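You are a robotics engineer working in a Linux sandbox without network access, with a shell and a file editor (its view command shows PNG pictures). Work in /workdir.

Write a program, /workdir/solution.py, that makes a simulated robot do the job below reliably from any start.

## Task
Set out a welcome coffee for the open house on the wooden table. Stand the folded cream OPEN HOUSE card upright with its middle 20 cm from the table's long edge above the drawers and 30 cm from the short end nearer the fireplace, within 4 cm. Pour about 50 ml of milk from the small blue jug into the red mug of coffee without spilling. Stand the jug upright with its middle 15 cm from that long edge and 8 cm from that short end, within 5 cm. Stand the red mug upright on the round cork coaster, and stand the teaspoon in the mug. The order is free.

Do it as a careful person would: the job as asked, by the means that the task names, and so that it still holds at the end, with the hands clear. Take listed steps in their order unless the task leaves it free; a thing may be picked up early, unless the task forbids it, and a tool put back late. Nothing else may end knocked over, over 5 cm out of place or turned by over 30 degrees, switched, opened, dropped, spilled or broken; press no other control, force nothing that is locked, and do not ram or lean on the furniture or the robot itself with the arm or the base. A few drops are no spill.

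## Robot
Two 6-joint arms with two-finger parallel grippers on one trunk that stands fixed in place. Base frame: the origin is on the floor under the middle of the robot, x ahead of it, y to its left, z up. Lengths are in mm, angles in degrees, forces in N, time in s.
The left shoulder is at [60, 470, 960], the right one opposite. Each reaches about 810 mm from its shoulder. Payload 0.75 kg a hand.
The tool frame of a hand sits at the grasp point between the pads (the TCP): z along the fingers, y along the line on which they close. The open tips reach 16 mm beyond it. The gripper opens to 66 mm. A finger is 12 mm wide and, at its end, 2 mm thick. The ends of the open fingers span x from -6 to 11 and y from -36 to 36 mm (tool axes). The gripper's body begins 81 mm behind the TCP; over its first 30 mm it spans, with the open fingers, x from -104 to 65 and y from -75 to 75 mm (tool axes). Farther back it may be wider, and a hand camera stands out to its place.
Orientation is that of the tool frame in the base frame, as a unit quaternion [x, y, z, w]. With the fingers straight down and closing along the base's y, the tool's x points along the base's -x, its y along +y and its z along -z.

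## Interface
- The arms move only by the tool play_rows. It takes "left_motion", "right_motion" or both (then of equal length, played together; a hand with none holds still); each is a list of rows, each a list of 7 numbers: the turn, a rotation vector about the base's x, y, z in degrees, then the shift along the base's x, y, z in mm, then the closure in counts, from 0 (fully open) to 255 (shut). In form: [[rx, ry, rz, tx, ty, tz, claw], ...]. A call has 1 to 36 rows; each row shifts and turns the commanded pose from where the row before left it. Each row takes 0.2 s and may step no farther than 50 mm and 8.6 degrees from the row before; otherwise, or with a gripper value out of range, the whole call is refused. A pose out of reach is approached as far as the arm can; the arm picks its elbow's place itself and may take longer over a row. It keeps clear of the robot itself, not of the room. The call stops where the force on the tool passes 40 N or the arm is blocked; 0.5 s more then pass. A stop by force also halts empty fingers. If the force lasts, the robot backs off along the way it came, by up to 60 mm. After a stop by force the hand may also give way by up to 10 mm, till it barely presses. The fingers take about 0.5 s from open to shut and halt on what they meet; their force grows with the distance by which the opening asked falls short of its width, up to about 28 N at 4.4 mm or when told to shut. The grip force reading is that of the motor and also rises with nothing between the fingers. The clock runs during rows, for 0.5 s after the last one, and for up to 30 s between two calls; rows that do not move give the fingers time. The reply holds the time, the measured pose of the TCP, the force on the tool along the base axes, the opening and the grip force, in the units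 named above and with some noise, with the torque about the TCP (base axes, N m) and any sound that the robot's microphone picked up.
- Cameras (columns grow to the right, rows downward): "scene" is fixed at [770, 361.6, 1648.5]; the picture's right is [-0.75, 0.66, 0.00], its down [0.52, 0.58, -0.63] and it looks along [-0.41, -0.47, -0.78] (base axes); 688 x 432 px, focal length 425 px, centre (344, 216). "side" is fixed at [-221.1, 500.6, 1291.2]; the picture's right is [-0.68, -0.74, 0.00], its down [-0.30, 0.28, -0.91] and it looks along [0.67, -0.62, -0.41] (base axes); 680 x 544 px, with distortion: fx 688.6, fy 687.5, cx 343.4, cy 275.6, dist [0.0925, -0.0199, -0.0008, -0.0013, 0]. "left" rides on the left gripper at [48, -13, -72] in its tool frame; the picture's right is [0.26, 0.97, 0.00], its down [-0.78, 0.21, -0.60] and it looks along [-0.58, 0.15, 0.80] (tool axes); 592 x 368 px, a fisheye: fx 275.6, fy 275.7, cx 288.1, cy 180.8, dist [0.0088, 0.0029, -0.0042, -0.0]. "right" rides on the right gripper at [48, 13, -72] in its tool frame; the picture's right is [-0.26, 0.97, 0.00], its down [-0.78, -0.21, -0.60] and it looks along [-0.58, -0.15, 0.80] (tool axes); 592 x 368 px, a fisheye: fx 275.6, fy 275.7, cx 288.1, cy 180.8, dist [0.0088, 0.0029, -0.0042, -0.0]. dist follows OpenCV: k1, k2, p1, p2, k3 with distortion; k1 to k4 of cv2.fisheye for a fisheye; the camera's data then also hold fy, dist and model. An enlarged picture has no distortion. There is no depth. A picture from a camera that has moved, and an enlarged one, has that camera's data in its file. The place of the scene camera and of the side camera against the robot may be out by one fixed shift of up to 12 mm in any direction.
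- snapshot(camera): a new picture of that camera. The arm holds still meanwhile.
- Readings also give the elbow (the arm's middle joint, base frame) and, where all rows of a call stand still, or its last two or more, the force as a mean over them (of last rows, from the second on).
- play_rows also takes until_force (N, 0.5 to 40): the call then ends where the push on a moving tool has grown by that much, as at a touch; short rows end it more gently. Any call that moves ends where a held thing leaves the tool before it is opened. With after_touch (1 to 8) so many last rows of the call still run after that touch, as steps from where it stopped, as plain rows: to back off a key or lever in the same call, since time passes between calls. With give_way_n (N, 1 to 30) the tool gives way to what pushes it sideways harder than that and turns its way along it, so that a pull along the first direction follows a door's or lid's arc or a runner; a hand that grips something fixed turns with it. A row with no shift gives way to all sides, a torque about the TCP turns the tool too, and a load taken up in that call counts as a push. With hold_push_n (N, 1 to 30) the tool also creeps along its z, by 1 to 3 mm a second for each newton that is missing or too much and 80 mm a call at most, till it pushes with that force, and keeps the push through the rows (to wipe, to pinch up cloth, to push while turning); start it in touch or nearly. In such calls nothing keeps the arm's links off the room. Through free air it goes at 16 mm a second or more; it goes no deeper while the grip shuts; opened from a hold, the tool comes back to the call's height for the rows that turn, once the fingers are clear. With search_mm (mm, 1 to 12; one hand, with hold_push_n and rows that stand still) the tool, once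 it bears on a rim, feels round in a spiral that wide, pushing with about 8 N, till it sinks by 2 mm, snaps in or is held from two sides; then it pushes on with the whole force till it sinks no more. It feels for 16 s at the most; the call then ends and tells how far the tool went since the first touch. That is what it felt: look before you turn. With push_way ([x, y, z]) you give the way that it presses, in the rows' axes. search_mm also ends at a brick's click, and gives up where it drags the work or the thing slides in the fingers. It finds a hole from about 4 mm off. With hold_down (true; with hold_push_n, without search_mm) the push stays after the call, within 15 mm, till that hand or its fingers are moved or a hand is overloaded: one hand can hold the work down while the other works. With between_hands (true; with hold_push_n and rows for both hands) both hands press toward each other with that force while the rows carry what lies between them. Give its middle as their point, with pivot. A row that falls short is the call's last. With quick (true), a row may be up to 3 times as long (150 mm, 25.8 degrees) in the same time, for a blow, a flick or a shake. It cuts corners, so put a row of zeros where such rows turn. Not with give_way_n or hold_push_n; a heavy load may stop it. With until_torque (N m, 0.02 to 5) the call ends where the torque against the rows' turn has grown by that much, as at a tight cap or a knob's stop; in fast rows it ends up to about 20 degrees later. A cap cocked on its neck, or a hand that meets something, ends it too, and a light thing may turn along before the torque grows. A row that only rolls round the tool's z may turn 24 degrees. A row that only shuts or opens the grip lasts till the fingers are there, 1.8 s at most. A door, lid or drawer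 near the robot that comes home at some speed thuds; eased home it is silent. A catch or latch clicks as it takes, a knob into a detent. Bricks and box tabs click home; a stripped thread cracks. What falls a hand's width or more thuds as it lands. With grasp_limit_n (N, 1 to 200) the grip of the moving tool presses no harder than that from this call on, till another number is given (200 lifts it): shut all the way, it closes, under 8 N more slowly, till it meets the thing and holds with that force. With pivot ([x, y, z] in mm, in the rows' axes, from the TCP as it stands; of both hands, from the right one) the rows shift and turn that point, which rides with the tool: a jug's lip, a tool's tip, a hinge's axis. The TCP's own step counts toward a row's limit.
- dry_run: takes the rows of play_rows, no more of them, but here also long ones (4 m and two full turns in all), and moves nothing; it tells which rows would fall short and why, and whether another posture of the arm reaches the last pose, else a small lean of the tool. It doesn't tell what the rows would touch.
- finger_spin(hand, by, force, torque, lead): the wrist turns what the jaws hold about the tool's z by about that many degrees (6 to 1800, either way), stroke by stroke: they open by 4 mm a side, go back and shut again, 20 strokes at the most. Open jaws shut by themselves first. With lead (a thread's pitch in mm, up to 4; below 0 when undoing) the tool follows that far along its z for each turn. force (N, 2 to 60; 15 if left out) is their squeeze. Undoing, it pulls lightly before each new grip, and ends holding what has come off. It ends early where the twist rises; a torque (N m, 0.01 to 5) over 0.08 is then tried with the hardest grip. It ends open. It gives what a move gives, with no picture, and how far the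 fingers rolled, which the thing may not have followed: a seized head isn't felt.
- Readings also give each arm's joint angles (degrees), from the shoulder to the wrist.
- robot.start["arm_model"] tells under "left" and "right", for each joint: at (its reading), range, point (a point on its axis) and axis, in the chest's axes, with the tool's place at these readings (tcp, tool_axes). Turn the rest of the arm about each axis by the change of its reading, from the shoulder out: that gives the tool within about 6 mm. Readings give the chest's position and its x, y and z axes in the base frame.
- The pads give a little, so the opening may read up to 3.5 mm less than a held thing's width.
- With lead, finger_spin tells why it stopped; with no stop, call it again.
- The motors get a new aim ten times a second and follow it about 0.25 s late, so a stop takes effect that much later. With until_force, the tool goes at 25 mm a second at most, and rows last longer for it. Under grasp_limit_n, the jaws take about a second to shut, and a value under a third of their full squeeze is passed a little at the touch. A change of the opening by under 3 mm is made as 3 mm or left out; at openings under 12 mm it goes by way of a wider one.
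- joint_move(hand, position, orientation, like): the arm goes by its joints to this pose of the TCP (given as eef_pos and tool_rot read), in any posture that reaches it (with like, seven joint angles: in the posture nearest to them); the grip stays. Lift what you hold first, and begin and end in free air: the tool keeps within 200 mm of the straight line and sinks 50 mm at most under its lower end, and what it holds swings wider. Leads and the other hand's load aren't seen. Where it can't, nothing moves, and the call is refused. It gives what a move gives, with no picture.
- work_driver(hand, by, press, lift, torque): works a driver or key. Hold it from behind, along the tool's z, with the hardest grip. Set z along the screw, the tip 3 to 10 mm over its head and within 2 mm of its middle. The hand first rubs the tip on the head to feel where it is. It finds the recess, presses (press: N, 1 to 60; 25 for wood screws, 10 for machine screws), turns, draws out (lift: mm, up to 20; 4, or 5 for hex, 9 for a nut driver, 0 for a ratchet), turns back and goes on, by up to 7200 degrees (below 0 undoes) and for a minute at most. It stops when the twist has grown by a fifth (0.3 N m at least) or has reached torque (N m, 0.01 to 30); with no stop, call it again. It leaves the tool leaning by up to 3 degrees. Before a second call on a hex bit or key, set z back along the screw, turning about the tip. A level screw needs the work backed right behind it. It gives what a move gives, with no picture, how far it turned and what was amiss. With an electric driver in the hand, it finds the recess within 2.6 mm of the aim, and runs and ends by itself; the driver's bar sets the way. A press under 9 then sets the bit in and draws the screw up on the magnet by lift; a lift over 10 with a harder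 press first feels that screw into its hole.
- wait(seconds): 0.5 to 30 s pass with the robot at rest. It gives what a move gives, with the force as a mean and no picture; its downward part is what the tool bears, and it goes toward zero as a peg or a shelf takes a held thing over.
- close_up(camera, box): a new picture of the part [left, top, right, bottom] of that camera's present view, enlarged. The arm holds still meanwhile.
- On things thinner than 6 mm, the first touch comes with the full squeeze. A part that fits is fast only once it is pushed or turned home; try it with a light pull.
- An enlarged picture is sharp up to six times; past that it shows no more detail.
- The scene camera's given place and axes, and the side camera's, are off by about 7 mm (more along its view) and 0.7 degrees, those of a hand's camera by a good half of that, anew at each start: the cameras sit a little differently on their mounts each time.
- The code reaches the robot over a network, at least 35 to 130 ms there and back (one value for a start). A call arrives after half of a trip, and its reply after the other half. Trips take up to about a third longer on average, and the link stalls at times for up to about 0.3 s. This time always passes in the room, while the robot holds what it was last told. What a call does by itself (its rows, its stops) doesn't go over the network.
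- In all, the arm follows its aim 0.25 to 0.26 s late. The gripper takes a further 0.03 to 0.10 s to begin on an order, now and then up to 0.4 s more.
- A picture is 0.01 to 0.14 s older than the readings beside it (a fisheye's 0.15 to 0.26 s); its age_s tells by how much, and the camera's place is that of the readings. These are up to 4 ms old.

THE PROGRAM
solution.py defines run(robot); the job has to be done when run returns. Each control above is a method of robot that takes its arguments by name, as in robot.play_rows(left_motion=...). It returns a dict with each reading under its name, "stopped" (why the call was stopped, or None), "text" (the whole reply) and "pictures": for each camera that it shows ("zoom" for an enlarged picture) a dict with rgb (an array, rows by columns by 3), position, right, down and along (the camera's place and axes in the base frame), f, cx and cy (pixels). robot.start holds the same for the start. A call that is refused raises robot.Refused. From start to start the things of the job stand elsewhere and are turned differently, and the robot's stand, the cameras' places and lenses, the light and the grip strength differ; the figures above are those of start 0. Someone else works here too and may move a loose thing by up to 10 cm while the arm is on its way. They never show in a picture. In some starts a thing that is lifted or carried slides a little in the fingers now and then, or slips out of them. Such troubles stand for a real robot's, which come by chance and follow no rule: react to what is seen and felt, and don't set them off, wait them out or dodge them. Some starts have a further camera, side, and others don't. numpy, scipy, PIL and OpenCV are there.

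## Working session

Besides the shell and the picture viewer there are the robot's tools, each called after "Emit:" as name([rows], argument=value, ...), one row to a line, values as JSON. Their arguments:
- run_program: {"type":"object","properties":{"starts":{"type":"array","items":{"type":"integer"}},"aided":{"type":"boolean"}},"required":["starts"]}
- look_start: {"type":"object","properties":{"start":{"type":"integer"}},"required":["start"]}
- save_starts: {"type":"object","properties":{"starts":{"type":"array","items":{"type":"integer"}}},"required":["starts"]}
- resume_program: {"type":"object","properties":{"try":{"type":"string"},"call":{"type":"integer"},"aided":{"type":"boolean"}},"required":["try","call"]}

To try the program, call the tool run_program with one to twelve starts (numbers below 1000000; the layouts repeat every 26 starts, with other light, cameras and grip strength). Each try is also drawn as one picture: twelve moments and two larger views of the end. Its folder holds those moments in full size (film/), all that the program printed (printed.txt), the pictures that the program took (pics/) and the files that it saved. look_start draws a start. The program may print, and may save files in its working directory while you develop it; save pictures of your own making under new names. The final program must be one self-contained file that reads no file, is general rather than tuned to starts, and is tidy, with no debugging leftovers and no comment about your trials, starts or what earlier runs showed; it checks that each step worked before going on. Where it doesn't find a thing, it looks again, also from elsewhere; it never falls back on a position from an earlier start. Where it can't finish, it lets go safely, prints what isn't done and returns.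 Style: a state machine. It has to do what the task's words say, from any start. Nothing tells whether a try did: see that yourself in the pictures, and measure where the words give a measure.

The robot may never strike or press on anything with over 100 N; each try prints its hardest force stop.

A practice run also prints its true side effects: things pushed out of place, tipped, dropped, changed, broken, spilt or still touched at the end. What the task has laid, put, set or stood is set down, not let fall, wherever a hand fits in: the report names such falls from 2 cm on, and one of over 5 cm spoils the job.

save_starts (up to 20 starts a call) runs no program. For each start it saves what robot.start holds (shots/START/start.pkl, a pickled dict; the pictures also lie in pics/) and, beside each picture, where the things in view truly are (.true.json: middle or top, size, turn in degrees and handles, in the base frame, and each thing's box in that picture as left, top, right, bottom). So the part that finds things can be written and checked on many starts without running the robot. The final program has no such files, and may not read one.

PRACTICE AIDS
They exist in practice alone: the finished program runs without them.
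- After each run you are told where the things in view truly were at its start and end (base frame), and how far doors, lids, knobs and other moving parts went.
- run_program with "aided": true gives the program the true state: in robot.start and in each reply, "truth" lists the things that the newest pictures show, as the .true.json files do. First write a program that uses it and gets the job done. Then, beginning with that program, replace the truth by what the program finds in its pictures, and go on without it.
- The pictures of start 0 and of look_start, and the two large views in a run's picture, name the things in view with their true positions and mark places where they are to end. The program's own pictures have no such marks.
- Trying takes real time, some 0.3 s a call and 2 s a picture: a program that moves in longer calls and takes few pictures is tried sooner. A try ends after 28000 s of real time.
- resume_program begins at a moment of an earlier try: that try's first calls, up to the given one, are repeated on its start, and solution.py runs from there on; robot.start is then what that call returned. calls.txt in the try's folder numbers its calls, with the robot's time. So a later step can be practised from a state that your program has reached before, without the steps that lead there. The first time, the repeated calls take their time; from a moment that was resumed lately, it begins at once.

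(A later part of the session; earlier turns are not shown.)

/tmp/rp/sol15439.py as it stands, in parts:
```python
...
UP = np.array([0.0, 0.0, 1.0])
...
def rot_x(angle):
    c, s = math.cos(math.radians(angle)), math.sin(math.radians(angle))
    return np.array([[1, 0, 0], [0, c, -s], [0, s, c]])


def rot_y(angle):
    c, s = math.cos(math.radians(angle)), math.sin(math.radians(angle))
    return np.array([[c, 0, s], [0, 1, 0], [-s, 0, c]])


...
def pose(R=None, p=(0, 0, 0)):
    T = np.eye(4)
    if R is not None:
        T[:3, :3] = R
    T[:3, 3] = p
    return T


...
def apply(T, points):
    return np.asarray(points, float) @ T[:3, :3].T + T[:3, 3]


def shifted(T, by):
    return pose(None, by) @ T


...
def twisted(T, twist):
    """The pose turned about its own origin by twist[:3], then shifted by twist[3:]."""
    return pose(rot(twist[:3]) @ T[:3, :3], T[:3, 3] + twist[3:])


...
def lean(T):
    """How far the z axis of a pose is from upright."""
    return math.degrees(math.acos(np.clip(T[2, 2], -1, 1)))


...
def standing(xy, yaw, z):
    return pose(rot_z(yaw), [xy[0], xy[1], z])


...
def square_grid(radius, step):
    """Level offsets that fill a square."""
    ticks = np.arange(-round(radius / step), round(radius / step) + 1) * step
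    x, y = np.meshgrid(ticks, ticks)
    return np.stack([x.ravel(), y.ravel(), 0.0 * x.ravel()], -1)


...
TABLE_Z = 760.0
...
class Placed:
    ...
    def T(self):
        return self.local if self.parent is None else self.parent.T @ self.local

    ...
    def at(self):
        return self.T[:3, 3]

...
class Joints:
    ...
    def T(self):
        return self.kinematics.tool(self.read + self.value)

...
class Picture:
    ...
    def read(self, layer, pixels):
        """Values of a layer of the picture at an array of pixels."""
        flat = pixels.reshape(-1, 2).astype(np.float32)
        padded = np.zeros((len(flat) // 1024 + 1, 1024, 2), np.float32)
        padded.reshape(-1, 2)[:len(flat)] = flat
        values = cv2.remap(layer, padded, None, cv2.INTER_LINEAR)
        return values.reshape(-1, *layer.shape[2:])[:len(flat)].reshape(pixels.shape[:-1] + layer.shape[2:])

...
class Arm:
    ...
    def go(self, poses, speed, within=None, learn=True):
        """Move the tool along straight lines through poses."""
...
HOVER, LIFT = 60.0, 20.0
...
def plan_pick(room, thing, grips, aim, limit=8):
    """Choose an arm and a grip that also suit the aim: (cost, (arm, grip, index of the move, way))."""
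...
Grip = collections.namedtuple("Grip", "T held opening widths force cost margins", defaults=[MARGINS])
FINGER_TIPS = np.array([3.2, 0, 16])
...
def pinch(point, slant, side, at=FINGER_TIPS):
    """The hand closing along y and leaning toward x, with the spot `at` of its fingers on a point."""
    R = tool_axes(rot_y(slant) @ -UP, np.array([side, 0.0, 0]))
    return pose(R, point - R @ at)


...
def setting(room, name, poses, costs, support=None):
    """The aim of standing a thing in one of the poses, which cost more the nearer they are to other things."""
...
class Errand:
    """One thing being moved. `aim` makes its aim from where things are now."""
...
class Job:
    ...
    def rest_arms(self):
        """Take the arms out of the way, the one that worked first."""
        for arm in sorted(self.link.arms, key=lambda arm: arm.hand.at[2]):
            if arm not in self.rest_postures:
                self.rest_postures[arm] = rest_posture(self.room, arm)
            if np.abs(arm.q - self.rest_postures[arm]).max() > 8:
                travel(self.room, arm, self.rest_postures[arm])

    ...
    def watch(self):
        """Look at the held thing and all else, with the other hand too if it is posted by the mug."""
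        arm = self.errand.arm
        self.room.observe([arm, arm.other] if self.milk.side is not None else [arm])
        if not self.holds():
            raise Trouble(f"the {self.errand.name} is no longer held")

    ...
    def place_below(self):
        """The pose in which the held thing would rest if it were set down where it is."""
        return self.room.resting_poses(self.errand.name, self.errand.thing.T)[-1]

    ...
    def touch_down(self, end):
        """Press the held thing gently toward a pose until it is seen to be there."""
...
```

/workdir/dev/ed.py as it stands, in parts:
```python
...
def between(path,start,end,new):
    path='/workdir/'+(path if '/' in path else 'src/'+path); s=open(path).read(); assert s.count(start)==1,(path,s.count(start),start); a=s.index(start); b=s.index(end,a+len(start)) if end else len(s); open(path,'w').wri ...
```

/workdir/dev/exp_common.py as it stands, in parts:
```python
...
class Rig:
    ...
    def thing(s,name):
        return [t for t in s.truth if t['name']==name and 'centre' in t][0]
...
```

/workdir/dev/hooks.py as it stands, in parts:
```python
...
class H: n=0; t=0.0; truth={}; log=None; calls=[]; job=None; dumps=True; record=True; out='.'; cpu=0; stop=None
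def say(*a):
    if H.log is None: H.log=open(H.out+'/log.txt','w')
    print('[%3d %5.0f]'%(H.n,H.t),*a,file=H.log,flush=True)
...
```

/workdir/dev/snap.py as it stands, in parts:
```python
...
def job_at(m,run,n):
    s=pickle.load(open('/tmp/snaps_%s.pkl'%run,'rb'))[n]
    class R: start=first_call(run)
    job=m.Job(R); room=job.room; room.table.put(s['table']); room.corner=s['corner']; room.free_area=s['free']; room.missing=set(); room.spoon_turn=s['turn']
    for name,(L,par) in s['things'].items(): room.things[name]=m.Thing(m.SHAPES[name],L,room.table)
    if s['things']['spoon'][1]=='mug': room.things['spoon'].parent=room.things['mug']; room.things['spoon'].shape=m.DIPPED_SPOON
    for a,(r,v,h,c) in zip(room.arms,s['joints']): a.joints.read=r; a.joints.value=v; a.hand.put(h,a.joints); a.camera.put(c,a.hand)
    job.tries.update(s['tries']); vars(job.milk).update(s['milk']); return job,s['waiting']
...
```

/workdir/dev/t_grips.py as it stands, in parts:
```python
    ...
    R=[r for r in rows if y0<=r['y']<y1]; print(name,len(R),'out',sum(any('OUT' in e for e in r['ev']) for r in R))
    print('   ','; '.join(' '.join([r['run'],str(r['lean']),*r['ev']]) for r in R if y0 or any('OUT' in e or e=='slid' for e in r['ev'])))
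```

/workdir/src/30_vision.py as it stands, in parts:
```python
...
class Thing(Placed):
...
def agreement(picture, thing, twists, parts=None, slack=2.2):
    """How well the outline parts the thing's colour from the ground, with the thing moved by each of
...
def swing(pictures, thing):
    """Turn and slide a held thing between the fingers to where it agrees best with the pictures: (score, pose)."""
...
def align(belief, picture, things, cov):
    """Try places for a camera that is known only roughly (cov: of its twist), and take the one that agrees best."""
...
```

```bash
cd /workdir/dev && cat > t_tmp.py <<'E'
from ed import *
between('30_vision.py','def swing(pictures, thing):','def align(belief','''def swing(pictures, thing):
    """Turn and slide a held thing between the fingers to where it agrees best with the pictures: (score, pose).
    A vessel may also sag, and slide farther."""
    hand, heavy = thing.parent.T, isinstance(thing.shape, Vessel)
    across = (square_grid(15, 3.0) if heavy else square_grid(8, 2.0))[:, [0, 2, 1]] @ hand[:3, :3].T
    tried, best = np.hstack([0 * across, across]), (-np.inf, None)
    for angle, sag in itertools.product(range(-36, 37, 2), range(-12, 13, 6) if heavy else [0]):
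        trial = Thing(thing.shape, hand @ pose(rot_y(angle) @ rot_x(sag)) @ thing.local)
        scores = sum(agreement(p, trial, tried) for p in pictures)
        scores -= 0.006 * np.linalg.norm(across, axis=1) + 0.002 * abs(angle) + 0.004 * abs(sag)
        if scores.max() > best[0]:
            best = scores.max(), twisted(trial.T, tried[scores.argmax()])
    return best


''')
E
python t_tmp.py; sed -i 's/for r in R if y0 or any/for r in R if 1 or any/' t_grips.py; python t_grips.py '02[3-9]' 030; cat > t_k.py <<'E'
from snap import *
m=obs.mod()
job,w=job_at(m,'030_start312',139)
k=job.room.arms[0].kinematics; print(k.upper,k.fore,k.hand,k.crook,k.low,k.high,k.shoulder)
E
python t_k.py
```

```text
roll 0 46 out 5
    023:213 28 g21.4 L1 w21; 023:213 28 g17.5 L0 w18; 023:218 28 g17.4 L0 w17; 023:218 28 g19.2 L0 w19; 023:222 50 g20.2 L1 w20; 023:225 28 g19.2 L2 w19; 023:225 15 g18.3 L1 w17 OUT-carry; 023:225 28 g18.3 L1 w18; 023:227 40 g19.4 L1 w19; 024:266 40 g19.7 L2 w20; 024:268 40 g19.7 L0 w20; 024:269 40 g19.2 L0 w19; 024:280 28 g17.9 L1 w18; 026:261 40 g19.5 L1 w19; 026:263 40 g18.8 L0 w19; 026:264 50 g20.5 L0 w20; 026:267 0 g17.2 L4 w17; 026:269 28 g18.2 L1 w18; 026:283 50 g19.0 L0 w19; 027:273 28 g18.6 L0 w19; 027:286 50 g25.1 L1 w25; 027:291 28 g17.5 L2 w18; 027:291 28 g20.3 L1 w20 OUT-carry slid; 027:296 28 g18.4 L2 w18; 027:296 28 g19.2 L0 w19; 028:274 15 g15.2 L0 w15; 028:277 28 g18.5 L1 w18; 028:277 15 g15.8 L1 w16; 028:279 40 g19.3 L1 w19; 028:296 28 g16.0 L2 w16; 028:296 28 g18.8 L0 w19; 028:297 0 g17.7 L6 w18 OUT-carry FORCE-lower OUT-carry; 029:301 50 g22.3 L0 w22; 029:302 28 g20.9 L0 w21; 029:303 28 g19.4 L1 w19; 029:303 15 g20.9 L1 w21; 029:305 28 g19.2 L1 w19; 029:306 28 g19.8 L1 w20 OUT-lower OUT-carry; 030:309 50 g21.1 L0 w21; 030:315 40 g20.7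 L1 w21; 030:316 50 g20.9 L1 w21 OUT-carry; 030:316 50 g20.9 L0 w21; 030:317 28 g18.0 L1 w18; 030:317 15 g18.3 L0 w18; 030:318 40 g19.6 L1 w20; 030:319 0 g17.7 L1 w18
roll 10 22 out 6
    023:222 41 g18.6 L4 w18; 023:222 18 g18.2 OUT-lift; 023:227 44 g19.7 L11 w17; 024:281 51 g22.0 L8 w20; 026:269 41 g20.2 L8 w19; 026:284 30 g18.9 L0 w19; 026:285 18 g16.9 L3 w17; 027:272 51 g20.1 L8 w19 OUT-carry; 027:272 51 g19.5 L6 w20; 027:273 41 g18.3 L7 w17 OUT-carry; 028:274 18 g17.2 L6 w16 OUT-carry; 028:276 51 g23.4 L5 w23; 028:276 41 g21.6 L4 w21; 028:279 44 g20.7 L17 w14; 029:300 18 g16.9 L8 w16; 029:302 51 g21.6 L3 w21; 029:304 41 g19.7 L3 w19; 029:307 51 g23.3 L3 w23; 030:311 18 g15.4 OUT-lift; 030:311 18 g18.0 OUT-lift; 030:311 18 g17.4 L10 w16; 030:313 41 g18.9 L8 w18
roll 20 17 out 6
    023:52 34 g19.6 OUT-lift; 023:52 34 g21.5 L20 w15; 023:52 53 g21.5 L20 w17; 024:278 44 g16.1 L17 w14; 027:275 34 g17.1 L17 w12; 027:282 44 g17.0 L12 w15; 027:286 34 g19.2 OUT-lift slid; 027:286 34 g13.4 L18 w10 slid; 027:288 34 g19.4 L16 w16; 028:274 44 g19.5 L19 w15 OUT-carry; 029:300 44 g22.5 L19 w18; 029:301 34 g21.0 OUT-lift; 029:305 44 g20.6 L15 w17; 030:308 44 g20.6 L16 w17; 030:310 25 g18.2 OUT-lift; 030:312 34 g19.7 OUT-lift; 030:314 34 g20.3 L16 w17
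305.8119356728903 300.0038999746503 199.8106353525758 11.22160912609811 [-175. -104.    2. -175. -105. -175.] [175.  70. 178. 175. 126. 175.] [ 60. 470. 960.]
```

```bash
cd /workdir && cat build.sh && cat > dev/cardtest.py <<'E'


# experiment: card grips
TRIALS=[(20,s,z,f) for s in (15,28) for z,f in ((34,7),(24,7),(34,14),(24,14),(24,3.5))]+[(30,28,24,7),(30,15,24,14)]
_home=[]
def _choose(self):
    room=self.room
    if room.corner is None:
        self.rest_arms(); return self.find_table
    thing=room.things['card']
    if not _home: _home.append(thing.T); np.random.default_rng(int(abs(thing.at[0])*1000)).shuffle(TRIALS)
    if not TRIALS: return self.finish
    roll,slant,z,force=H.trial=TRIALS.pop(0)
    hand=lambda s,r,side: pose(rot_x(r),[0,0,z+3])@pinch([0,0,-3],s,side)
    grips=[Grip(hand(a*slant,b*roll,c),hand(a*slant,b*roll/5,c),40+(34-z)*0.8,(3,40),force,0) for a,b,c in itertools.product((1,-1),repeat=3)]
    aim=lambda: setting(room,'card',[standing(thing.at,thing.yaw,TABLE_Z)],[0])
    cost,choice=plan_pick(room,thing,grips,aim())
    if not choice: say('TRIAL none',H.trial); return self.choose
    self.errand=Errand('card',thing,aim,*choice)
    if np.abs(self.errand.arm.other.q-self.rest_postures.get(self.errand.arm.other,0)).max()>8: self.errand=None; self.rest_arms(); self.errand=Errand('card',thing,aim,*choice)
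    return self.approach
_choose.__name__='choose'; Job.choose=_choose
def _lift(self):
    e=self.errand; arm=e.arm; g=arm.opening
    try: arm.go([shifted(arm.hand.T, LIFT * UP)], 25, within=2)
    except Trouble as t:
        print('TRIAL',H.trial,'side',np.sign(e.grip.T[2,0]),'g',g,'OUT',arm.opening); raise
    self.watch()
    print('TRIAL',H.trial,'side',np.sign(e.grip.T[2,0]),'g',g,'w',arm.opening,'lean %.0f'%lean(e.thing.T),'tips',apply(e.hold,FINGER_TIPS).round(1))
    return self.put_down
_lift.__name__='lift'; Job.lift=_lift
_insp=Job.inspect
def _inspect(self):
    if self.room.corner is None or self.room.missing: return _insp(self)
    self.errand=None; return self.choose
_inspect.__name__='inspect'; Job.inspect=_inspect
E
./build.sh dev/hooks.py dev/cardtest.py
```

```text
#!/bin/bash
# build.sh : solution.py = parts.  build.sh dev/hooks.py : with the logging hooks appended
cd /workdir
cat src/*.py $@ > solution.py
python -m py_compile solution.py && wc -l solution.py
2605 solution.py
```

Emit:
run_program(starts=[33,37,59,63])

```text
start 33: the program ran to its end; ended at 667 s after 570 calls; force stops 0; side effects: none; picture: runs/031_start33/film.png
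truly, at the start (base frame, mm): open house sign middle [383.0, -368.0, 788.0], turned 159.0 degrees; milk jug middle [313.0, -42.0, 810.0], turned -3.0 degrees; mug middle [314.0, -205.0, 807.0], turned -102.0 degrees; coaster top [460.0, -180.0, 766.0], turned 0.0 degrees; teaspoon middle [520.0, -90.0, 767.0], turned 90.0 degrees; coffee mug top [318.0, -187.0, 767.0], turned -102.0 degrees
truly, at the end (base frame, mm): open house sign middle [339.0, -510.0, 788.0], turned 155.0 degrees; milk jug middle [313.0, -42.0, 810.0], turned -3.0 degrees; mug middle [314.0, -205.0, 807.0], turned -102.0 degrees; coaster top [460.0, -180.0, 766.0], turned 0.0 degrees; teaspoon middle [520.0, -90.0, 767.0], turned 90.0 degrees; coffee mug top [318.0, -187.0, 767.0], turned -102.0 degrees
truly, parts that move: left table drawer slides from 0 (shut) to 330 (open) mm: 0 at the start, 0 to 0 on the way, 0 at the end; count key slides from 0 (shut) to 6 (open) mm: -0 at the start, -0 to -0 on the way, -0 at the end; ones wheel turns from -10 (shut) to 334 (open) degrees: -0 at the start, -0 to -0 on the way, -0 at the end; red zero key slides from 0 (shut) to 6 (open) mm: -0 at the start, -0 to -0 on the way, -0 at the end; tens wheel turns from -10 (shut) to 334 (open) degrees: -0 at the start, -0 to -0 on the way, -0 at the end; ink pad lid turns from 0 (shut) to 178 (open) degrees: 178 at the start, 178 to 178 on the way, 178 at the end; key box lid turns from 0 (shut) to 110 (open) degrees: -0 at the start, -0 to -0 on the way, -0 at the end; left number wheel turns from 0 (shut) to 360 (open) degrees: 0 at the start, 0 to 0 on the way, 0 at the end
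lift: the card is no longer held
TRIAL (20, 28, 34, 7) side 1.0 g 21.0 w 16.8 lean 20 tips [-0.7  0.  37.2]
the card has slid in the fingers
TRIAL (30, 15, 24, 14) side -1.0 g 30.8 w 16.0 lean 28 tips [-0.5 -1.4 28.9]
the card has slid in the fingers
TRIAL (20, 15, 24, 3.5) side 1.0 g 28.0 OUT 15.1
lift: the right arm was stopped: stopped in row 5 (right hand): the held thing left the tool; the commanded pose is now the measured one
TRIAL (20, 28, 24, 3.5) side 1.0 g 30.0 OUT 17.4
lift: the right arm was stopped: stopped in row 4 (right hand): the held thing left the tool; the commanded pose is now the measured one
TRIAL (20, 28, 24, 14) side 1.0 g 27.7 w 21.3 lean 19 tips [-1.4 -0.2 30.8]
the card has slid in the fingers
TRIAL (20, 15, 24, 14) side 1.0 g 28.6 w 21.6 lean 20 tips [-0.4 -0.  29.2]
the card has slid in the fingers
TRIAL (20, 15, 24, 7) side 1.0 g 28.0 OUT 10.4
lift: the right arm was stopped: stopped in row 8 (right hand): the held thing left the tool; the commanded pose is now the measured one
TRIAL (20, 28, 34, 14) side 1.0 g 19.0 w 15.1 lean 20 tips [ 0.2 -0.1 38.3]
the card has slid in the fingers
TRIAL (30, 28, 24, 7) side 1.0 g 32.5 OUT 17.6
lift: the right arm was stopped: stopped in row 5 (right hand): the held thing left the tool; the commanded pose is now the measured one
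carry: the card is no longer held
TRIAL (20, 15, 34, 14) side 1.0 g 19.0 w 14.0 lean 20 tips [-0.  -0.1 38.3]
the card has slid in the fingers
TRIAL (20, 15, 34, 7) side 1.0 g 18.8 w 15.7 lean 16 tips [-0.9 -0.4 36.8]
the card has slid in the fingers
Not done: the card does not stand at its place; the mug does not stand on the coaster; the spoon does not stand in the mug; the jug has not poured and gone to its place (0 ml of milk poured)

start 37: the program ran to its end; ended at 377 s after 296 calls; force stops 0; side effects: none; picture: runs/031_start37/film.png
truly, at the start (base frame, mm): open house sign middle [323.0, -362.0, 788.0], turned -177.0 degrees; milk jug middle [356.0, -56.0, 810.0], turned 13.0 degrees; mug middle [341.0, -188.0, 807.0], turned -107.0 degrees; coaster top [460.0, -180.0, 766.0], turned 0.0 degrees; teaspoon middle [520.0, -90.0, 767.0], turned 90.0 degrees; coaster middle [460.0, -180.0, 763.0], turned 0.0 degrees; visitor card middle [600.0, -390.0, 760.0], its own corners [[562.0, -327.0, 760.0], [562.0, -454.0, 760.0], [638.0, -454.0, 760.0], [638.0, -327.0, 760.0]], 100% lying open; red zero key middle [569.0, -559.0, 783.0], slid to -0.0 (shut 0.0, open 6.0); count key middle [569.0, -592.0, 783.0], slid to -0.0 (shut 0.0, open 6.0); pen middle [630.0, -495.0, 765.0], turned 4.0 degrees
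truly, at the end (base frame, mm): open house sign middle [317.0, -271.0, 788.0], turned -175.0 degrees; milk jug middle [356.0, -56.0, 810.0], turned 13.0 degrees; mug middle [341.0, -188.0, 807.0], turned -107.0 degrees; coaster top [460.0, -180.0, 766.0], turned 0.0 degrees; teaspoon middle [520.0, -90.0, 767.0], turned 90.0 degrees; coffee mug top [346.0, -171.0, 767.0], turned -107.0 degrees; red zero key middle [569.0, -559.0, 783.0], slid to -0.0 (shut 0.0, open 6.0); count key middle [569.0, -592.0, 783.0], slid to -0.0 (shut 0.0, open 6.0); tens wheel middle [611.0, -572.0, 792.0], turned to -0.0 degrees (shut -10.0, open 334.0); ones wheel middle [611.0, -587.0, 792.0], turned to -0.0 degrees (shut -10.0, open 334.0); visitor counter middle [592.0, -580.0, 785.0], turned 0.0 degrees; left number wheel middle [579.0, -681.0, 790.0], turned to 0.0 degrees (shut 0.0, open 360.0); middle number wheel middle [579.0, -700.0, 790.0], turned to 0.0 degrees (shut 0.0, open 360.0); right number wheel middle [579.0, -719.0, 790.0], turned to 0.0 degrees (shut 0.0, open 360.0); pen middle [630.0, -495.0, 765.0], turned 4.0 degrees; visitor card middle [600.0, -390.0, 760.0], its own corners [[562.0, -327.0, 760.0], [562.0, -454.0, 760.0], [638.0, -454.0, 760.0], [638.0, -327.0, 760.0]], 100% lying open
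truly, parts that move: red zero key slides from 0 (shut) to 6 (open) mm: -0 at the start, -0 to -0 on the way, -0 at the end; count key slides from 0 (shut) to 6 (open) mm: -0 at the start, -0 to -0 on the way, -0 at the end; ones wheel turns from -10 (shut) to 334 (open) degrees: -0 at the start, -0 to -0 on the way, -0 at the end; left number wheel turns from 0 (shut) to 360 (open) degrees: 0 at the start, 0 to 0 on the way, 0 at the end; middle number wheel turns from 0 (shut) to 360 (open) degrees: 0 at the start, 0 to 0 on the way, 0 at the end; right number wheel turns from 0 (shut) to 360 (open) degrees: 0 at the start, 0 to 0 on the way, 0 at the end; left table drawer slides from 0 (shut) to 330 (open) mm: 0 at the start, 0 to 0 on the way, 0 at the end; tens wheel turns from -10 (shut) to 334 (open) degrees: -0 at the start, -0 to -0 on the way, -0 at the end
TRIAL (20, 28, 34, 14) side 1.0 g 20.9 w 16.0 lean 21 tips [ 0.6  0.5 38.1]
the card has slid in the fingers
lift: the card is no longer held
TRIAL (30, 28, 24, 7) side 1.0 g 31.5 OUT 14.6
lift: the right arm was stopped: stopped in row 5 (right hand): the held thing left the tool; the commanded pose is now the measured one
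TRIAL (20, 28, 24, 14) side 1.0 g 28.8 w 21.7 lean 20 tips [-0.3  0.2 30.8]
the card has slid in the fingers
TRIAL (20, 15, 24, 3.5) side 1.0 g 27.9 OUT 12.2
lift: the right arm was stopped: stopped in row 5 (right hand): the held thing left the tool; the commanded pose is now the measured one
TRIAL (30, 15, 24, 14) side 1.0 g 28.6 OUT 10.8
lift: the right arm was stopped: stopped in row 7 (right hand): the held thing left the tool; the commanded pose is now the measured one
Not done: the card does not stand at its place; the mug does not stand on the coaster; the spoon does not stand in the mug; the jug has not poured and gone to its place (0 ml of milk poured)

start 59: the program ran to its end; ended at 639 s after 575 calls; force stops 0; side effects: none; picture: runs/031_start59/film.png
truly, at the start (base frame, mm): open house sign middle [383.0, -368.0, 788.0], turned 159.0 degrees; milk jug middle [313.0, -42.0, 810.0], turned -3.0 degrees; mug middle [314.0, -205.0, 807.0], turned -102.0 degrees; coaster top [460.0, -180.0, 766.0], turned 0.0 degrees; teaspoon middle [520.0, -90.0, 767.0], turned 90.0 degrees; coffee mug top [318.0, -187.0, 767.0], turned -102.0 degrees; coaster middle [460.0, -180.0, 763.0], turned 0.0 degrees
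truly, at the end (base frame, mm): open house sign middle [353.0, -501.0, 788.0], turned 159.0 degrees; milk jug middle [313.0, -42.0, 810.0], turned -3.0 degrees; mug middle [314.0, -205.0, 807.0], turned -102.0 degrees; coaster top [460.0, -180.0, 766.0], turned 0.0 degrees; teaspoon middle [520.0, -90.0, 767.0], turned 90.0 degrees; coffee mug top [318.0, -187.0, 767.0], turned -102.0 degrees; red zero key middle [569.0, -559.0, 783.0], slid to -0.0 (shut 0.0, open 6.0); count key middle [569.0, -592.0, 783.0], slid to -0.0 (shut 0.0, open 6.0); tens wheel middle [611.0, -572.0, 792.0], turned to -0.0 degrees (shut -10.0, open 334.0); ones wheel middle [611.0, -587.0, 792.0], turned to -0.0 degrees (shut -10.0, open 334.0); visitor counter middle [592.0, -580.0, 785.0], turned 0.0 degrees; left number wheel middle [579.0, -681.0, 790.0], turned to 0.0 degrees (shut 0.0, open 360.0); middle number wheel middle [579.0, -700.0, 790.0], turned to 0.0 degrees (shut 0.0, open 360.0); right number wheel middle [579.0, -719.0, 790.0], turned to 0.0 degrees (shut 0.0, open 360.0); pen middle [630.0, -495.0, 765.0], turned 4.0 degrees; visitor card middle [600.0, -390.0, 760.0], its own corners [[562.0, -327.0, 760.0], [562.0, -454.0, 760.0], [638.0, -454.0, 760.0], [638.0, -327.0, 760.0]], 100% lying open
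truly, parts that move: right number wheel turns from 0 (shut) to 360 (open) degrees: 0 at the start, 0 to 0 on the way, 0 at the end; count key slides from 0 (shut) to 6 (open) mm: -0 at the start, -0 to -0 on the way, -0 at the end; ones wheel turns from -10 (shut) to 334 (open) degrees: -0 at the start, -0 to -0 on the way, -0 at the end; red zero key slides from 0 (shut) to 6 (open) mm: -0 at the start, -0 to -0 on the way, -0 at the end; tens wheel turns from -10 (shut) to 334 (open) degrees: -0 at the start, -0 to -0 on the way, -0 at the end; left number wheel turns from 0 (shut) to 360 (open) degrees: 0 at the start, 0 to 0 on the way, 0 at the end; middle number wheel turns from 0 (shut) to 360 (open) degrees: 0 at the start, 0 to 0 on the way, 0 at the end; ink pad lid turns from 0 (shut) to 178 (open) degrees: 178 at the start, 178 to 178 on the way, 178 at the end
TRIAL (20, 15, 24, 14) side -1.0 g 26.5 w 19.9 lean 18 tips [-2.  -0.6 30.2]
the card has slid in the fingers
TRIAL (20, 15, 24, 7) side -1.0 g 27.3 w 21.4 lean 17 tips [-0.1 -0.6 28.2]
the card has slid in the fingers
TRIAL (30, 15, 24, 14) side -1.0 g 25.7 w 17.9 lean 29 tips [-0.  -0.8 32.3]
the card has slid in the fingers
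TRIAL (20, 28, 34, 14) side 1.0 g 20.3 w 16.0 lean 17 tips [-1.2 -0.5 38. ]
the card has slid in the fingers
TRIAL (20, 15, 24, 3.5) side 1.0 g 26.9 OUT 14.8
lift: the right arm was stopped: stopped in row 5 (right hand): the held thing left the tool; the commanded pose is now the measured one
TRIAL (20, 15, 34, 7) side -1.0 g 18.7 w 16.0 lean 15 tips [ 0.3 -0.4 36.2]
the card has slid in the fingers
TRIAL (20, 28, 34, 7) side 1.0 g 20.7 w 16.8 lean 15 tips [-1.3 -0.8 37.4]
the card has slid in the fingers
TRIAL (20, 28, 24, 3.5) side 1.0 g 30.0 OUT 16.0
lift: the right arm was stopped: stopped in row 6 (right hand): the held thing left the tool; the commanded pose is now the measured one
TRIAL (20, 28, 24, 7) side 1.0 g 29.2 w 23.8 lean 15 tips [ 0.9 -0.9 28.6]
the card has slid in the fingers
TRIAL (20, 28, 24, 14) side 1.0 g 29.2 w 21.8 lean 19 tips [ 0.  -0.3 30.8]
the card has slid in the fingers
TRIAL (30, 28, 24, 7) side 1.0 g 30.0 OUT 13.3
lift: the right arm was stopped: stopped in row 7 (right hand): the held thing left the tool; the commanded pose is now the measured one
TRIAL (20, 15, 34, 14) side 1.0 g 19.1 w 14.8 lean 18 tips [-0.8 -0.2 37.6]
the card has slid in the fingers
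Not done: the card does not stand at its place; the mug does not stand on the coaster; the spoon does not stand in the mug; the jug has not poured and gone to its place (0 ml of milk poured)

start 63: the program crashed; ended at 440 s after 319 calls; force stops 0; side effects: welcome sign tipped; picture: runs/031_start63/film.png
truly, at the start (base frame, mm): open house sign middle [323.0, -362.0, 788.0], turned -177.0 degrees; milk jug middle [356.0, -56.0, 810.0], turned 14.0 degrees; mug middle [341.0, -188.0, 807.0], turned -107.0 degrees; coaster top [460.0, -180.0, 766.0], turned 0.0 degrees; teaspoon middle [520.0, -90.0, 767.0], turned 90.0 degrees; coffee mug top [346.0, -171.0, 767.0], turned -107.0 degrees; coaster middle [460.0, -180.0, 763.0], turned 0.0 degrees
truly, at the end (base frame, mm): open house sign middle [325.0, -369.0, 771.0], turned -176.0 degrees; milk jug middle [356.0, -56.0, 810.0], turned 14.0 degrees; mug middle [341.0, -188.0, 807.0], turned -107.0 degrees; coaster top [460.0, -180.0, 766.0], turned 0.0 degrees; teaspoon middle [520.0, -90.0, 767.0], turned 90.0 degrees; coffee mug top [346.0, -171.0, 767.0], turned -107.0 degrees; coaster middle [460.0, -180.0, 763.0], turned 0.0 degrees; sign-in sheet middle [694.0, -160.0, 763.0], its own corners [[554.0, -52.0, 763.0], [554.0, -268.0, 764.0], [833.0, -268.0, 764.0], [833.0, -52.0, 764.0]], 100% lying open; clipboard middle [710.0, -160.0, 769.0], turned 0.0 degrees; visitor card middle [600.0, -390.0, 760.0], its own corners [[562.0, -327.0, 760.0], [562.0, -454.0, 760.0], [638.0, -454.0, 760.0], [638.0, -327.0, 760.0]], 100% lying open
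truly, parts that move: red zero key slides from 0 (shut) to 6 (open) mm: -0 at the start, -0 to -0 on the way, -0 at the end; count key slides from 0 (shut) to 6 (open) mm: -0 at the start, -0 to -0 on the way, -0 at the end; tens wheel turns from -10 (shut) to 334 (open) degrees: -0 at the start, -0 to -0 on the way, -0 at the end; ones wheel turns from -10 (shut) to 334 (open) degrees: -0 at the start, -0 to -0 on the way, -0 at the end; left number wheel turns from 0 (shut) to 360 (open) degrees: 0 at the start, 0 to 0 on the way, 0 at the end; middle number wheel turns from 0 (shut) to 360 (open) degrees: 0 at the start, 0 to 0 on the way, 0 at the end; right number wheel turns from 0 (shut) to 360 (open) degrees: 0 at the start, 0 to 0 on the way, 0 at the end; left table drawer slides from 0 (shut) to 330 (open) mm: 0 at the start, 0 to 0 on the way, 0 at the end
TRIAL (20, 28, 24, 7) side 1.0 g 29.0 OUT 13.2
lift: the right arm was stopped: stopped in row 5 (right hand): the held thing left the tool; the commanded pose is now the measured one
TRIAL (20, 28, 34, 7) side 1.0 g 21.4 OUT 7.0
lift: the right arm was stopped: stopped in row 7 (right hand): the held thing left the tool; the commanded pose is now the measured one
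lift: the card is no longer held
the card is not to be found
Traceback (most recent call last):
  File "solution.py", line 2491, in new
    def new(*a,**k): return f(old,*a,**k)
                            ~^^^^^^^^^^^^
  File "solution.py", line 2562, in _
    try: old(_Spy(robot))
         ~~~^^^^^^^^^^^^^
  File "solution.py", line 2426, in run
    Job(robot).run()
    ~~~~~~~~~~~~~~^^
  File "solution.py", line 1932, in run
    state = state()
  File "solution.py", line 2579, in _choose
    thing=room.things['card']
          ~~~~~~~~~~~^^^^^^^^
KeyError: 'card'
```

```bash
cd /workdir && python - <<'E'
s=open('dev/cardtest.py').read()
s=s.replace("TRIALS=[(20,s,z,f) for s in (15,28) for z,f in ((34,7),(24,7),(34,14),(24,14),(24,3.5))]+[(30,28,24,7),(30,15,24,14)]",
"TRIALS=[(30,s,z,f,v) for s in (0,28) for z,f,v in ((31,14,25),(31,20,25),(31,14,10),(31,20,10))]+[(20,0,31,14,10),(20,0,31,20,25),(20,15,31,20,10),(38,15,28,20,10)]")
s=s.replace("roll,slant,z,force=H.trial","roll,slant,z,force,_=H.trial")
s=s.replace("LIFT * UP)], 25, within=2)","LIFT * UP)], H.trial[4], within=2)")
s=s.replace("    thing=room.things['card']\n","    if 'card' not in room.things: return self.finish\n    thing=room.things['card']\n")
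s=s.replace("    self.watch()\n    print","    print('w',arm.opening,end=' '); self.watch()\n    print")
s=s.replace("    return self.put_down\n","    self.touch_down(self.place_below()); return self.release\n")
open('dev/cardtest.py','w').write(s)
E
./build.sh dev/hooks.py dev/cardtest.py
```

```text
2606 solution.py
```

Emit:
run_program(starts=[33,37,59,63])

```text
start 33: the program ran to its end; ended at 759 s after 641 calls; force stops 0; side effects: welcome sign tipped; welcome sign on the floor; picture: runs/032_start33/film.png
truly, at the start (base frame, mm): open house sign middle [383.0, -368.0, 788.0], turned 159.0 degrees; milk jug middle [313.0, -42.0, 810.0], turned -3.0 degrees; mug middle [314.0, -205.0, 807.0], turned -102.0 degrees; coaster top [460.0, -180.0, 766.0], turned 0.0 degrees; teaspoon middle [520.0, -90.0, 767.0], turned 90.0 degrees; coffee mug top [318.0, -187.0, 767.0], turned -102.0 degrees
truly, at the end (base frame, mm): open house sign middle [230.0, -607.0, 11.0], turned 22.0 degrees; milk jug middle [313.0, -42.0, 810.0], turned -3.0 degrees; mug middle [314.0, -205.0, 807.0], turned -102.0 degrees; coaster top [460.0, -180.0, 766.0], turned 0.0 degrees; teaspoon middle [520.0, -90.0, 767.0], turned 90.0 degrees; coffee mug top [318.0, -187.0, 767.0], turned -102.0 degrees
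truly, parts that move: count key slides from 0 (shut) to 6 (open) mm: -0 at the start, -0 to -0 on the way, -0 at the end; ones wheel turns from -10 (shut) to 334 (open) degrees: -0 at the start, -0 to -0 on the way, -0 at the end; red zero key slides from 0 (shut) to 6 (open) mm: -0 at the start, -0 to -0 on the way, -0 at the end; tens wheel turns from -10 (shut) to 334 (open) degrees: -0 at the start, -0 to -0 on the way, -0 at the end; ink pad lid turns from 0 (shut) to 178 (open) degrees: 178 at the start, 178 to 178 on the way, 178 at the end; key box lid turns from 0 (shut) to 110 (open) degrees: -0 at the start, -0 to -0 on the way, -0 at the end; left number wheel turns from 0 (shut) to 360 (open) degrees: 0 at the start, 0 to 0 on the way, 0 at the end; middle number wheel turns from 0 (shut) to 360 (open) degrees: 0 at the start, 0 to 0 on the way, 0 at the end
w 2.5 lift: the card is no longer held
TRIAL (30, 28, 31, 20, 25) side 1.0 g 21.0 OUT 0.0
lift: the right arm was stopped: stopped in row 8 (right hand): the held thing left the tool; the commanded pose is now the measured one
w 16.5 TRIAL (30, 28, 31, 14, 10) side 1.0 g 25.8 w 16.5 lean 29 tips [-0.5 -0.  36.3]
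w 16.0 TRIAL (30, 28, 31, 14, 25) side 1.0 g 20.7 w 16.0 lean 29 tips [-0.6 -0.2 37.6]
w 4.5 lift: the card is no longer held
w 14.0 TRIAL (30, 0, 31, 14, 10) side 0.0 g 20.7 w 14.0 lean 29 tips [-2.  -0.7 36.8]
TRIAL (30, 0, 31, 20, 25) side 0.0 g 19.6 OUT 0.0
lift: the right arm was stopped: stopped in row 8 (right hand): the held thing left the tool; the commanded pose is now the measured one
TRIAL (38, 15, 28, 20, 10) side 1.0 g 24.9 OUT 0.0
lift: the right arm was stopped: stopped in row 1 (right hand): the held thing left the tool; the commanded pose is now the measured one
w 16.0 TRIAL (30, 0, 31, 14, 25) side 0.0 g 22.1 w 16.0 lean 29 tips [ 0.  -0.7 34.7]
w 4.5 lift: the card is no longer held
w 5.9 lift: the card is no longer held
the card is not to be found
Not done: the card does not stand at its place; the mug does not stand on the coaster; the spoon does not stand in the mug; the jug has not poured and gone to its place (0 ml of milk poured)

start 37: the program ran to its end; ended at 277 s after 196 calls; force stops 0; side effects: none; picture: runs/032_start37/film.png
truly, at the start (base frame, mm): open house sign middle [323.0, -362.0, 788.0], turned -177.0 degrees; milk jug middle [356.0, -56.0, 810.0], turned 13.0 degrees; mug middle [341.0, -188.0, 807.0], turned -107.0 degrees; coaster top [460.0, -180.0, 766.0], turned 0.0 degrees; teaspoon middle [520.0, -90.0, 767.0], turned 90.0 degrees; coaster middle [460.0, -180.0, 763.0], turned 0.0 degrees; visitor card middle [600.0, -390.0, 760.0], its own corners [[562.0, -327.0, 760.0], [562.0, -454.0, 760.0], [638.0, -454.0, 760.0], [638.0, -327.0, 760.0]], 100% lying open; red zero key middle [569.0, -559.0, 783.0], slid to -0.0 (shut 0.0, open 6.0); count key middle [569.0, -592.0, 783.0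], slid to -0.0 (shut 0.0, open 6.0); pen middle [630.0, -495.0, 765.0], turned 4.0 degrees
truly, at the end (base frame, mm): open house sign middle [319.0, -249.0, 788.0], turned -176.0 degrees; milk jug middle [356.0, -56.0, 810.0], turned 13.0 degrees; mug middle [341.0, -188.0, 807.0], turned -107.0 degrees; coaster top [460.0, -180.0, 766.0], turned 0.0 degrees; teaspoon middle [520.0, -90.0, 767.0], turned 90.0 degrees; coffee mug top [346.0, -171.0, 767.0], turned -107.0 degrees; red zero key middle [569.0, -559.0, 783.0], slid to -0.0 (shut 0.0, open 6.0); count key middle [569.0, -592.0, 783.0], slid to -0.0 (shut 0.0, open 6.0); tens wheel middle [611.0, -572.0, 792.0], turned to -0.0 degrees (shut -10.0, open 334.0); ones wheel middle [611.0, -587.0, 792.0], turned to -0.0 degrees (shut -10.0, open 334.0); visitor counter middle [592.0, -580.0, 785.0], turned 0.0 degrees; left number wheel middle [579.0, -681.0, 790.0], turned to 0.0 degrees (shut 0.0, open 360.0); middle number wheel middle [579.0, -700.0, 790.0], turned to 0.0 degrees (shut 0.0, open 360.0); right number wheel middle [579.0, -719.0, 790.0], turned to 0.0 degrees (shut 0.0, open 360.0); pen middle [630.0, -495.0, 765.0], turned 4.0 degrees; visitor card middle [600.0, -390.0, 760.0], its own corners [[562.0, -327.0, 760.0], [562.0, -454.0, 760.0], [638.0, -454.0, 760.0], [638.0, -327.0, 760.0]], 100% lying open
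truly, parts that move: red zero key slides from 0 (shut) to 6 (open) mm: -0 at the start, -0 to -0 on the way, -0 at the end; count key slides from 0 (shut) to 6 (open) mm: -0 at the start, -0 to -0 on the way, -0 at the end; ones wheel turns from -10 (shut) to 334 (open) degrees: -0 at the start, -0 to -0 on the way, -0 at the end; left number wheel turns from 0 (shut) to 360 (open) degrees: 0 at the start, 0 to 0 on the way, 0 at the end; middle number wheel turns from 0 (shut) to 360 (open) degrees: 0 at the start, 0 to 0 on the way, 0 at the end; right number wheel turns from 0 (shut) to 360 (open) degrees: 0 at the start, 0 to 0 on the way, 0 at the end; left table drawer slides from 0 (shut) to 330 (open) mm: 0 at the start, 0 to 0 on the way, 0 at the end; tens wheel turns from -10 (shut) to 334 (open) degrees: -0 at the start, -0 to -0 on the way, -0 at the end
TRIAL (38, 15, 28, 20, 10) side 1.0 g 23.5 OUT 0.0
lift: the right arm was stopped: stopped in row 13 (right hand): the held thing left the tool; the commanded pose is now the measured one
TRIAL (30, 0, 31, 14, 25) side 0.0 g 20.0 OUT 1.5
lift: the right arm was stopped: stopped in row 6 (right hand): the held thing left the tool; the commanded pose is now the measured one
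w 2.9 lift: the card is no longer held
Not done: the card does not stand at its place; the mug does not stand on the coaster; the spoon does not stand in the mug; the jug has not poured and gone to its place (0 ml of milk poured)

start 59: the program ran to its end; ended at 585 s after 535 calls; force stops 2, the hardest at 40 N; side effects: welcome sign tipped; welcome sign on the floor; picture: runs/032_start59/film.png
truly, at the start (base frame, mm): open house sign middle [383.0, -368.0, 788.0], turned 159.0 degrees; milk jug middle [313.0, -42.0, 810.0], turned -3.0 degrees; mug middle [314.0, -205.0, 807.0], turned -102.0 degrees; coaster top [460.0, -180.0, 766.0], turned 0.0 degrees; teaspoon middle [520.0, -90.0, 767.0], turned 90.0 degrees; coffee mug top [318.0, -187.0, 767.0], turned -102.0 degrees; coaster middle [460.0, -180.0, 763.0], turned 0.0 degrees
truly, at the end (base frame, mm): open house sign middle [234.0, -780.0, 45.0], turned 111.0 degrees; milk jug middle [313.0, -42.0, 810.0], turned -3.0 degrees; mug middle [314.0, -205.0, 807.0], turned -102.0 degrees; coaster top [460.0, -180.0, 766.0], turned 0.0 degrees; teaspoon middle [520.0, -90.0, 767.0], turned 90.0 degrees; coffee mug top [318.0, -187.0, 767.0], turned -102.0 degrees; red zero key middle [569.0, -559.0, 783.0], slid to -0.0 (shut 0.0, open 6.0); count key middle [569.0, -592.0, 783.0], slid to -0.0 (shut 0.0, open 6.0); tens wheel middle [611.0, -572.0, 792.0], turned to -0.0 degrees (shut -10.0, open 334.0); ones wheel middle [611.0, -587.0, 792.0], turned to -0.0 degrees (shut -10.0, open 334.0); visitor counter middle [592.0, -580.0, 785.0], turned 0.0 degrees; left number wheel middle [579.0, -681.0, 790.0], turned to 0.0 degrees (shut 0.0, open 360.0); middle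 number wheel middle [579.0, -700.0, 790.0], turned to 0.0 degrees (shut 0.0, open 360.0); right number wheel middle [579.0, -719.0, 790.0], turned to 0.0 degrees (shut 0.0, open 360.0); pen middle [630.0, -495.0, 765.0], turned 4.0 degrees; visitor card middle [600.0, -390.0, 760.0], its own corners [[562.0, -327.0, 760.0], [562.0, -454.0, 760.0], [638.0, -454.0, 760.0], [638.0, -327.0, 760.0]], 100% lying open
truly, parts that move: right number wheel turns from 0 (shut) to 360 (open) degrees: 0 at the start, 0 to 0 on the way, 0 at the end; count key slides from 0 (shut) to 6 (open) mm: -0 at the start, -0 to -0 on the way, -0 at the end; ones wheel turns from -10 (shut) to 334 (open) degrees: -0 at the start, -0 to -0 on the way, -0 at the end; red zero key slides from 0 (shut) to 6 (open) mm: -0 at the start, -0 to -0 on the way, -0 at the end; tens wheel turns from -10 (shut) to 334 (open) degrees: -0 at the start, -0 to -0 on the way, -0 at the end; left number wheel turns from 0 (shut) to 360 (open) degrees: 0 at the start, 0 to 0 on the way, 0 at the end; middle number wheel turns from 0 (shut) to 360 (open) degrees: 0 at the start, 0 to 0 on the way, 0 at the end; ink pad lid turns from 0 (shut) to 178 (open) degrees: 178 at the start, 178 to 178 on the way, 178 at the end
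w 15.2 TRIAL (30, 0, 31, 14, 25) side 0.0 g 23.8 w 15.2 lean 28 tips [ 0.6 -0.9 34.3]
w 16.0 TRIAL (30, 28, 31, 14, 25) side 1.0 g 26.1 w 16.0 lean 29 tips [-1.1 -0.3 37.7]
TRIAL (30, 28, 31, 20, 10) side -1.0 g 21.4 OUT 17.6
lift: the right arm was stopped: stopped in row 3 (right hand): the force on the tool passed its limit at 40 N (the readings are from after the stop); the commanded pose is now the measured one
carry: the right arm was stopped: stopped in row 5 (right hand): the held thing left the tool; the commanded pose is now the measured one
w 5.5 lift: the card is no longer held
TRIAL (30, 0, 31, 20, 25) side 0.0 g 19.9 OUT 16.4
lift: the right arm was stopped: stopped in row 3 (right hand): the force on the tool passed its limit at 40 N (the readings are from after the stop); the commanded pose is now the measured one
carry: the right arm was stopped: stopped in row 5 (right hand): the held thing left the tool; the commanded pose is now the measured one
w 5.1 lift: the card is no longer held
w 3.9 lift: the card is no longer held
TRIAL (38, 15, 28, 20, 10) side 1.0 g 21.1 OUT 0.0
lift: the right arm was stopped: stopped in row 12 (right hand): the held thing left the tool; the commanded pose is now the measured one
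TRIAL (30, 0, 31, 20, 10) side 0.0 g 21.1 OUT 0.0
lift: the right arm was stopped: stopped in row 14 (right hand): the held thing left the tool; the commanded pose is now the measured one
w 15.6 TRIAL (30, 0, 31, 14, 10) side 0.0 g 23.4 w 15.6 lean 27 tips [ 1.  -0.8 34.6]
w 17.6 TRIAL (30, 28, 31, 14, 10) side 1.0 g 24.2 w 17.6 lean 29 tips [-0.6 -0.1 35.5]
Not done: the card does not stand at its place; the mug does not stand on the coaster; the spoon does not stand in the mug; the jug has not poured and gone to its place (0 ml of milk poured)

start 63: the program ran to its end; ended at 295 s after 193 calls; force stops 0; side effects: none; picture: runs/032_start63/film.png
truly, at the start (base frame, mm): open house sign middle [323.0, -362.0, 788.0], turned -177.0 degrees; milk jug middle [356.0, -56.0, 810.0], turned 14.0 degrees; mug middle [341.0, -188.0, 807.0], turned -107.0 degrees; coaster top [460.0, -180.0, 766.0], turned 0.0 degrees; teaspoon middle [520.0, -90.0, 767.0], turned 90.0 degrees; coffee mug top [346.0, -171.0, 767.0], turned -107.0 degrees; coaster middle [460.0, -180.0, 763.0], turned 0.0 degrees
truly, at the end (base frame, mm): open house sign middle [316.0, -247.0, 788.0], turned -176.0 degrees; milk jug middle [356.0, -56.0, 810.0], turned 14.0 degrees; mug middle [341.0, -188.0, 807.0], turned -107.0 degrees; coaster top [460.0, -180.0, 766.0], turned 0.0 degrees; teaspoon middle [520.0, -90.0, 767.0], turned 90.0 degrees; coffee mug top [346.0, -171.0, 767.0], turned -107.0 degrees; red zero key middle [569.0, -559.0, 783.0], slid to -0.0 (shut 0.0, open 6.0); count key middle [569.0, -592.0, 783.0], slid to -0.0 (shut 0.0, open 6.0); tens wheel middle [611.0, -572.0, 792.0], turned to -0.0 degrees (shut -10.0, open 334.0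); ones wheel middle [611.0, -587.0, 792.0], turned to -0.0 degrees (shut -10.0, open 334.0); visitor counter middle [592.0, -580.0, 785.0], turned 0.0 degrees; left number wheel middle [579.0, -681.0, 790.0], turned to 0.0 degrees (shut 0.0, open 360.0); middle number wheel middle [579.0, -700.0, 790.0], turned to 0.0 degrees (shut 0.0, open 360.0); right number wheel middle [579.0, -719.0, 790.0], turned to 0.0 degrees (shut 0.0, open 360.0); pen middle [630.0, -495.0, 765.0], turned 4.0 degrees; visitor card middle [600.0, -390.0, 760.0], its own corners [[562.0, -327.0, 760.0], [562.0, -454.0, 760.0], [638.0, -454.0, 760.0], [638.0, -327.0, 760.0]], 100% lying open
truly, parts that move: red zero key slides from 0 (shut) to 6 (open) mm: -0 at the start, -0 to -0 on the way, -0 at the end; count key slides from 0 (shut) to 6 (open) mm: -0 at the start, -0 to -0 on the way, -0 at the end; tens wheel turns from -10 (shut) to 334 (open) degrees: -0 at the start, -0 to -0 on the way, -0 at the end; ones wheel turns from -10 (shut) to 334 (open) degrees: -0 at the start, -0 to -0 on the way, -0 at the end; left number wheel turns from 0 (shut) to 360 (open) degrees: 0 at the start, 0 to 0 on the way, 0 at the end; middle number wheel turns from 0 (shut) to 360 (open) degrees: 0 at the start, 0 to 0 on the way, 0 at the end; right number wheel turns from 0 (shut) to 360 (open) degrees: 0 at the start, 0 to 0 on the way, 0 at the end; left table drawer slides from 0 (shut) to 330 (open) mm: 0 at the start, 0 to 0 on the way, 0 at the end
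w 6.0 lift: the card is no longer held
TRIAL (30, 28, 31, 20, 25) side 1.0 g 21.8 OUT 0.0
lift: the right arm was stopped: stopped in row 1 (right hand): the held thing left the tool; the commanded pose is now the measured one
TRIAL (38, 15, 28, 20, 10) side 1.0 g 26.6 OUT 0.0
lift: the right arm was stopped: stopped in row 2 (right hand): the held thing left the tool; the commanded pose is now the measured one
Not done: the card does not stand at its place; the mug does not stand on the coaster; the spoon does not stand in the mug; the jug has not poured and gone to its place (0 ml of milk poured)
```

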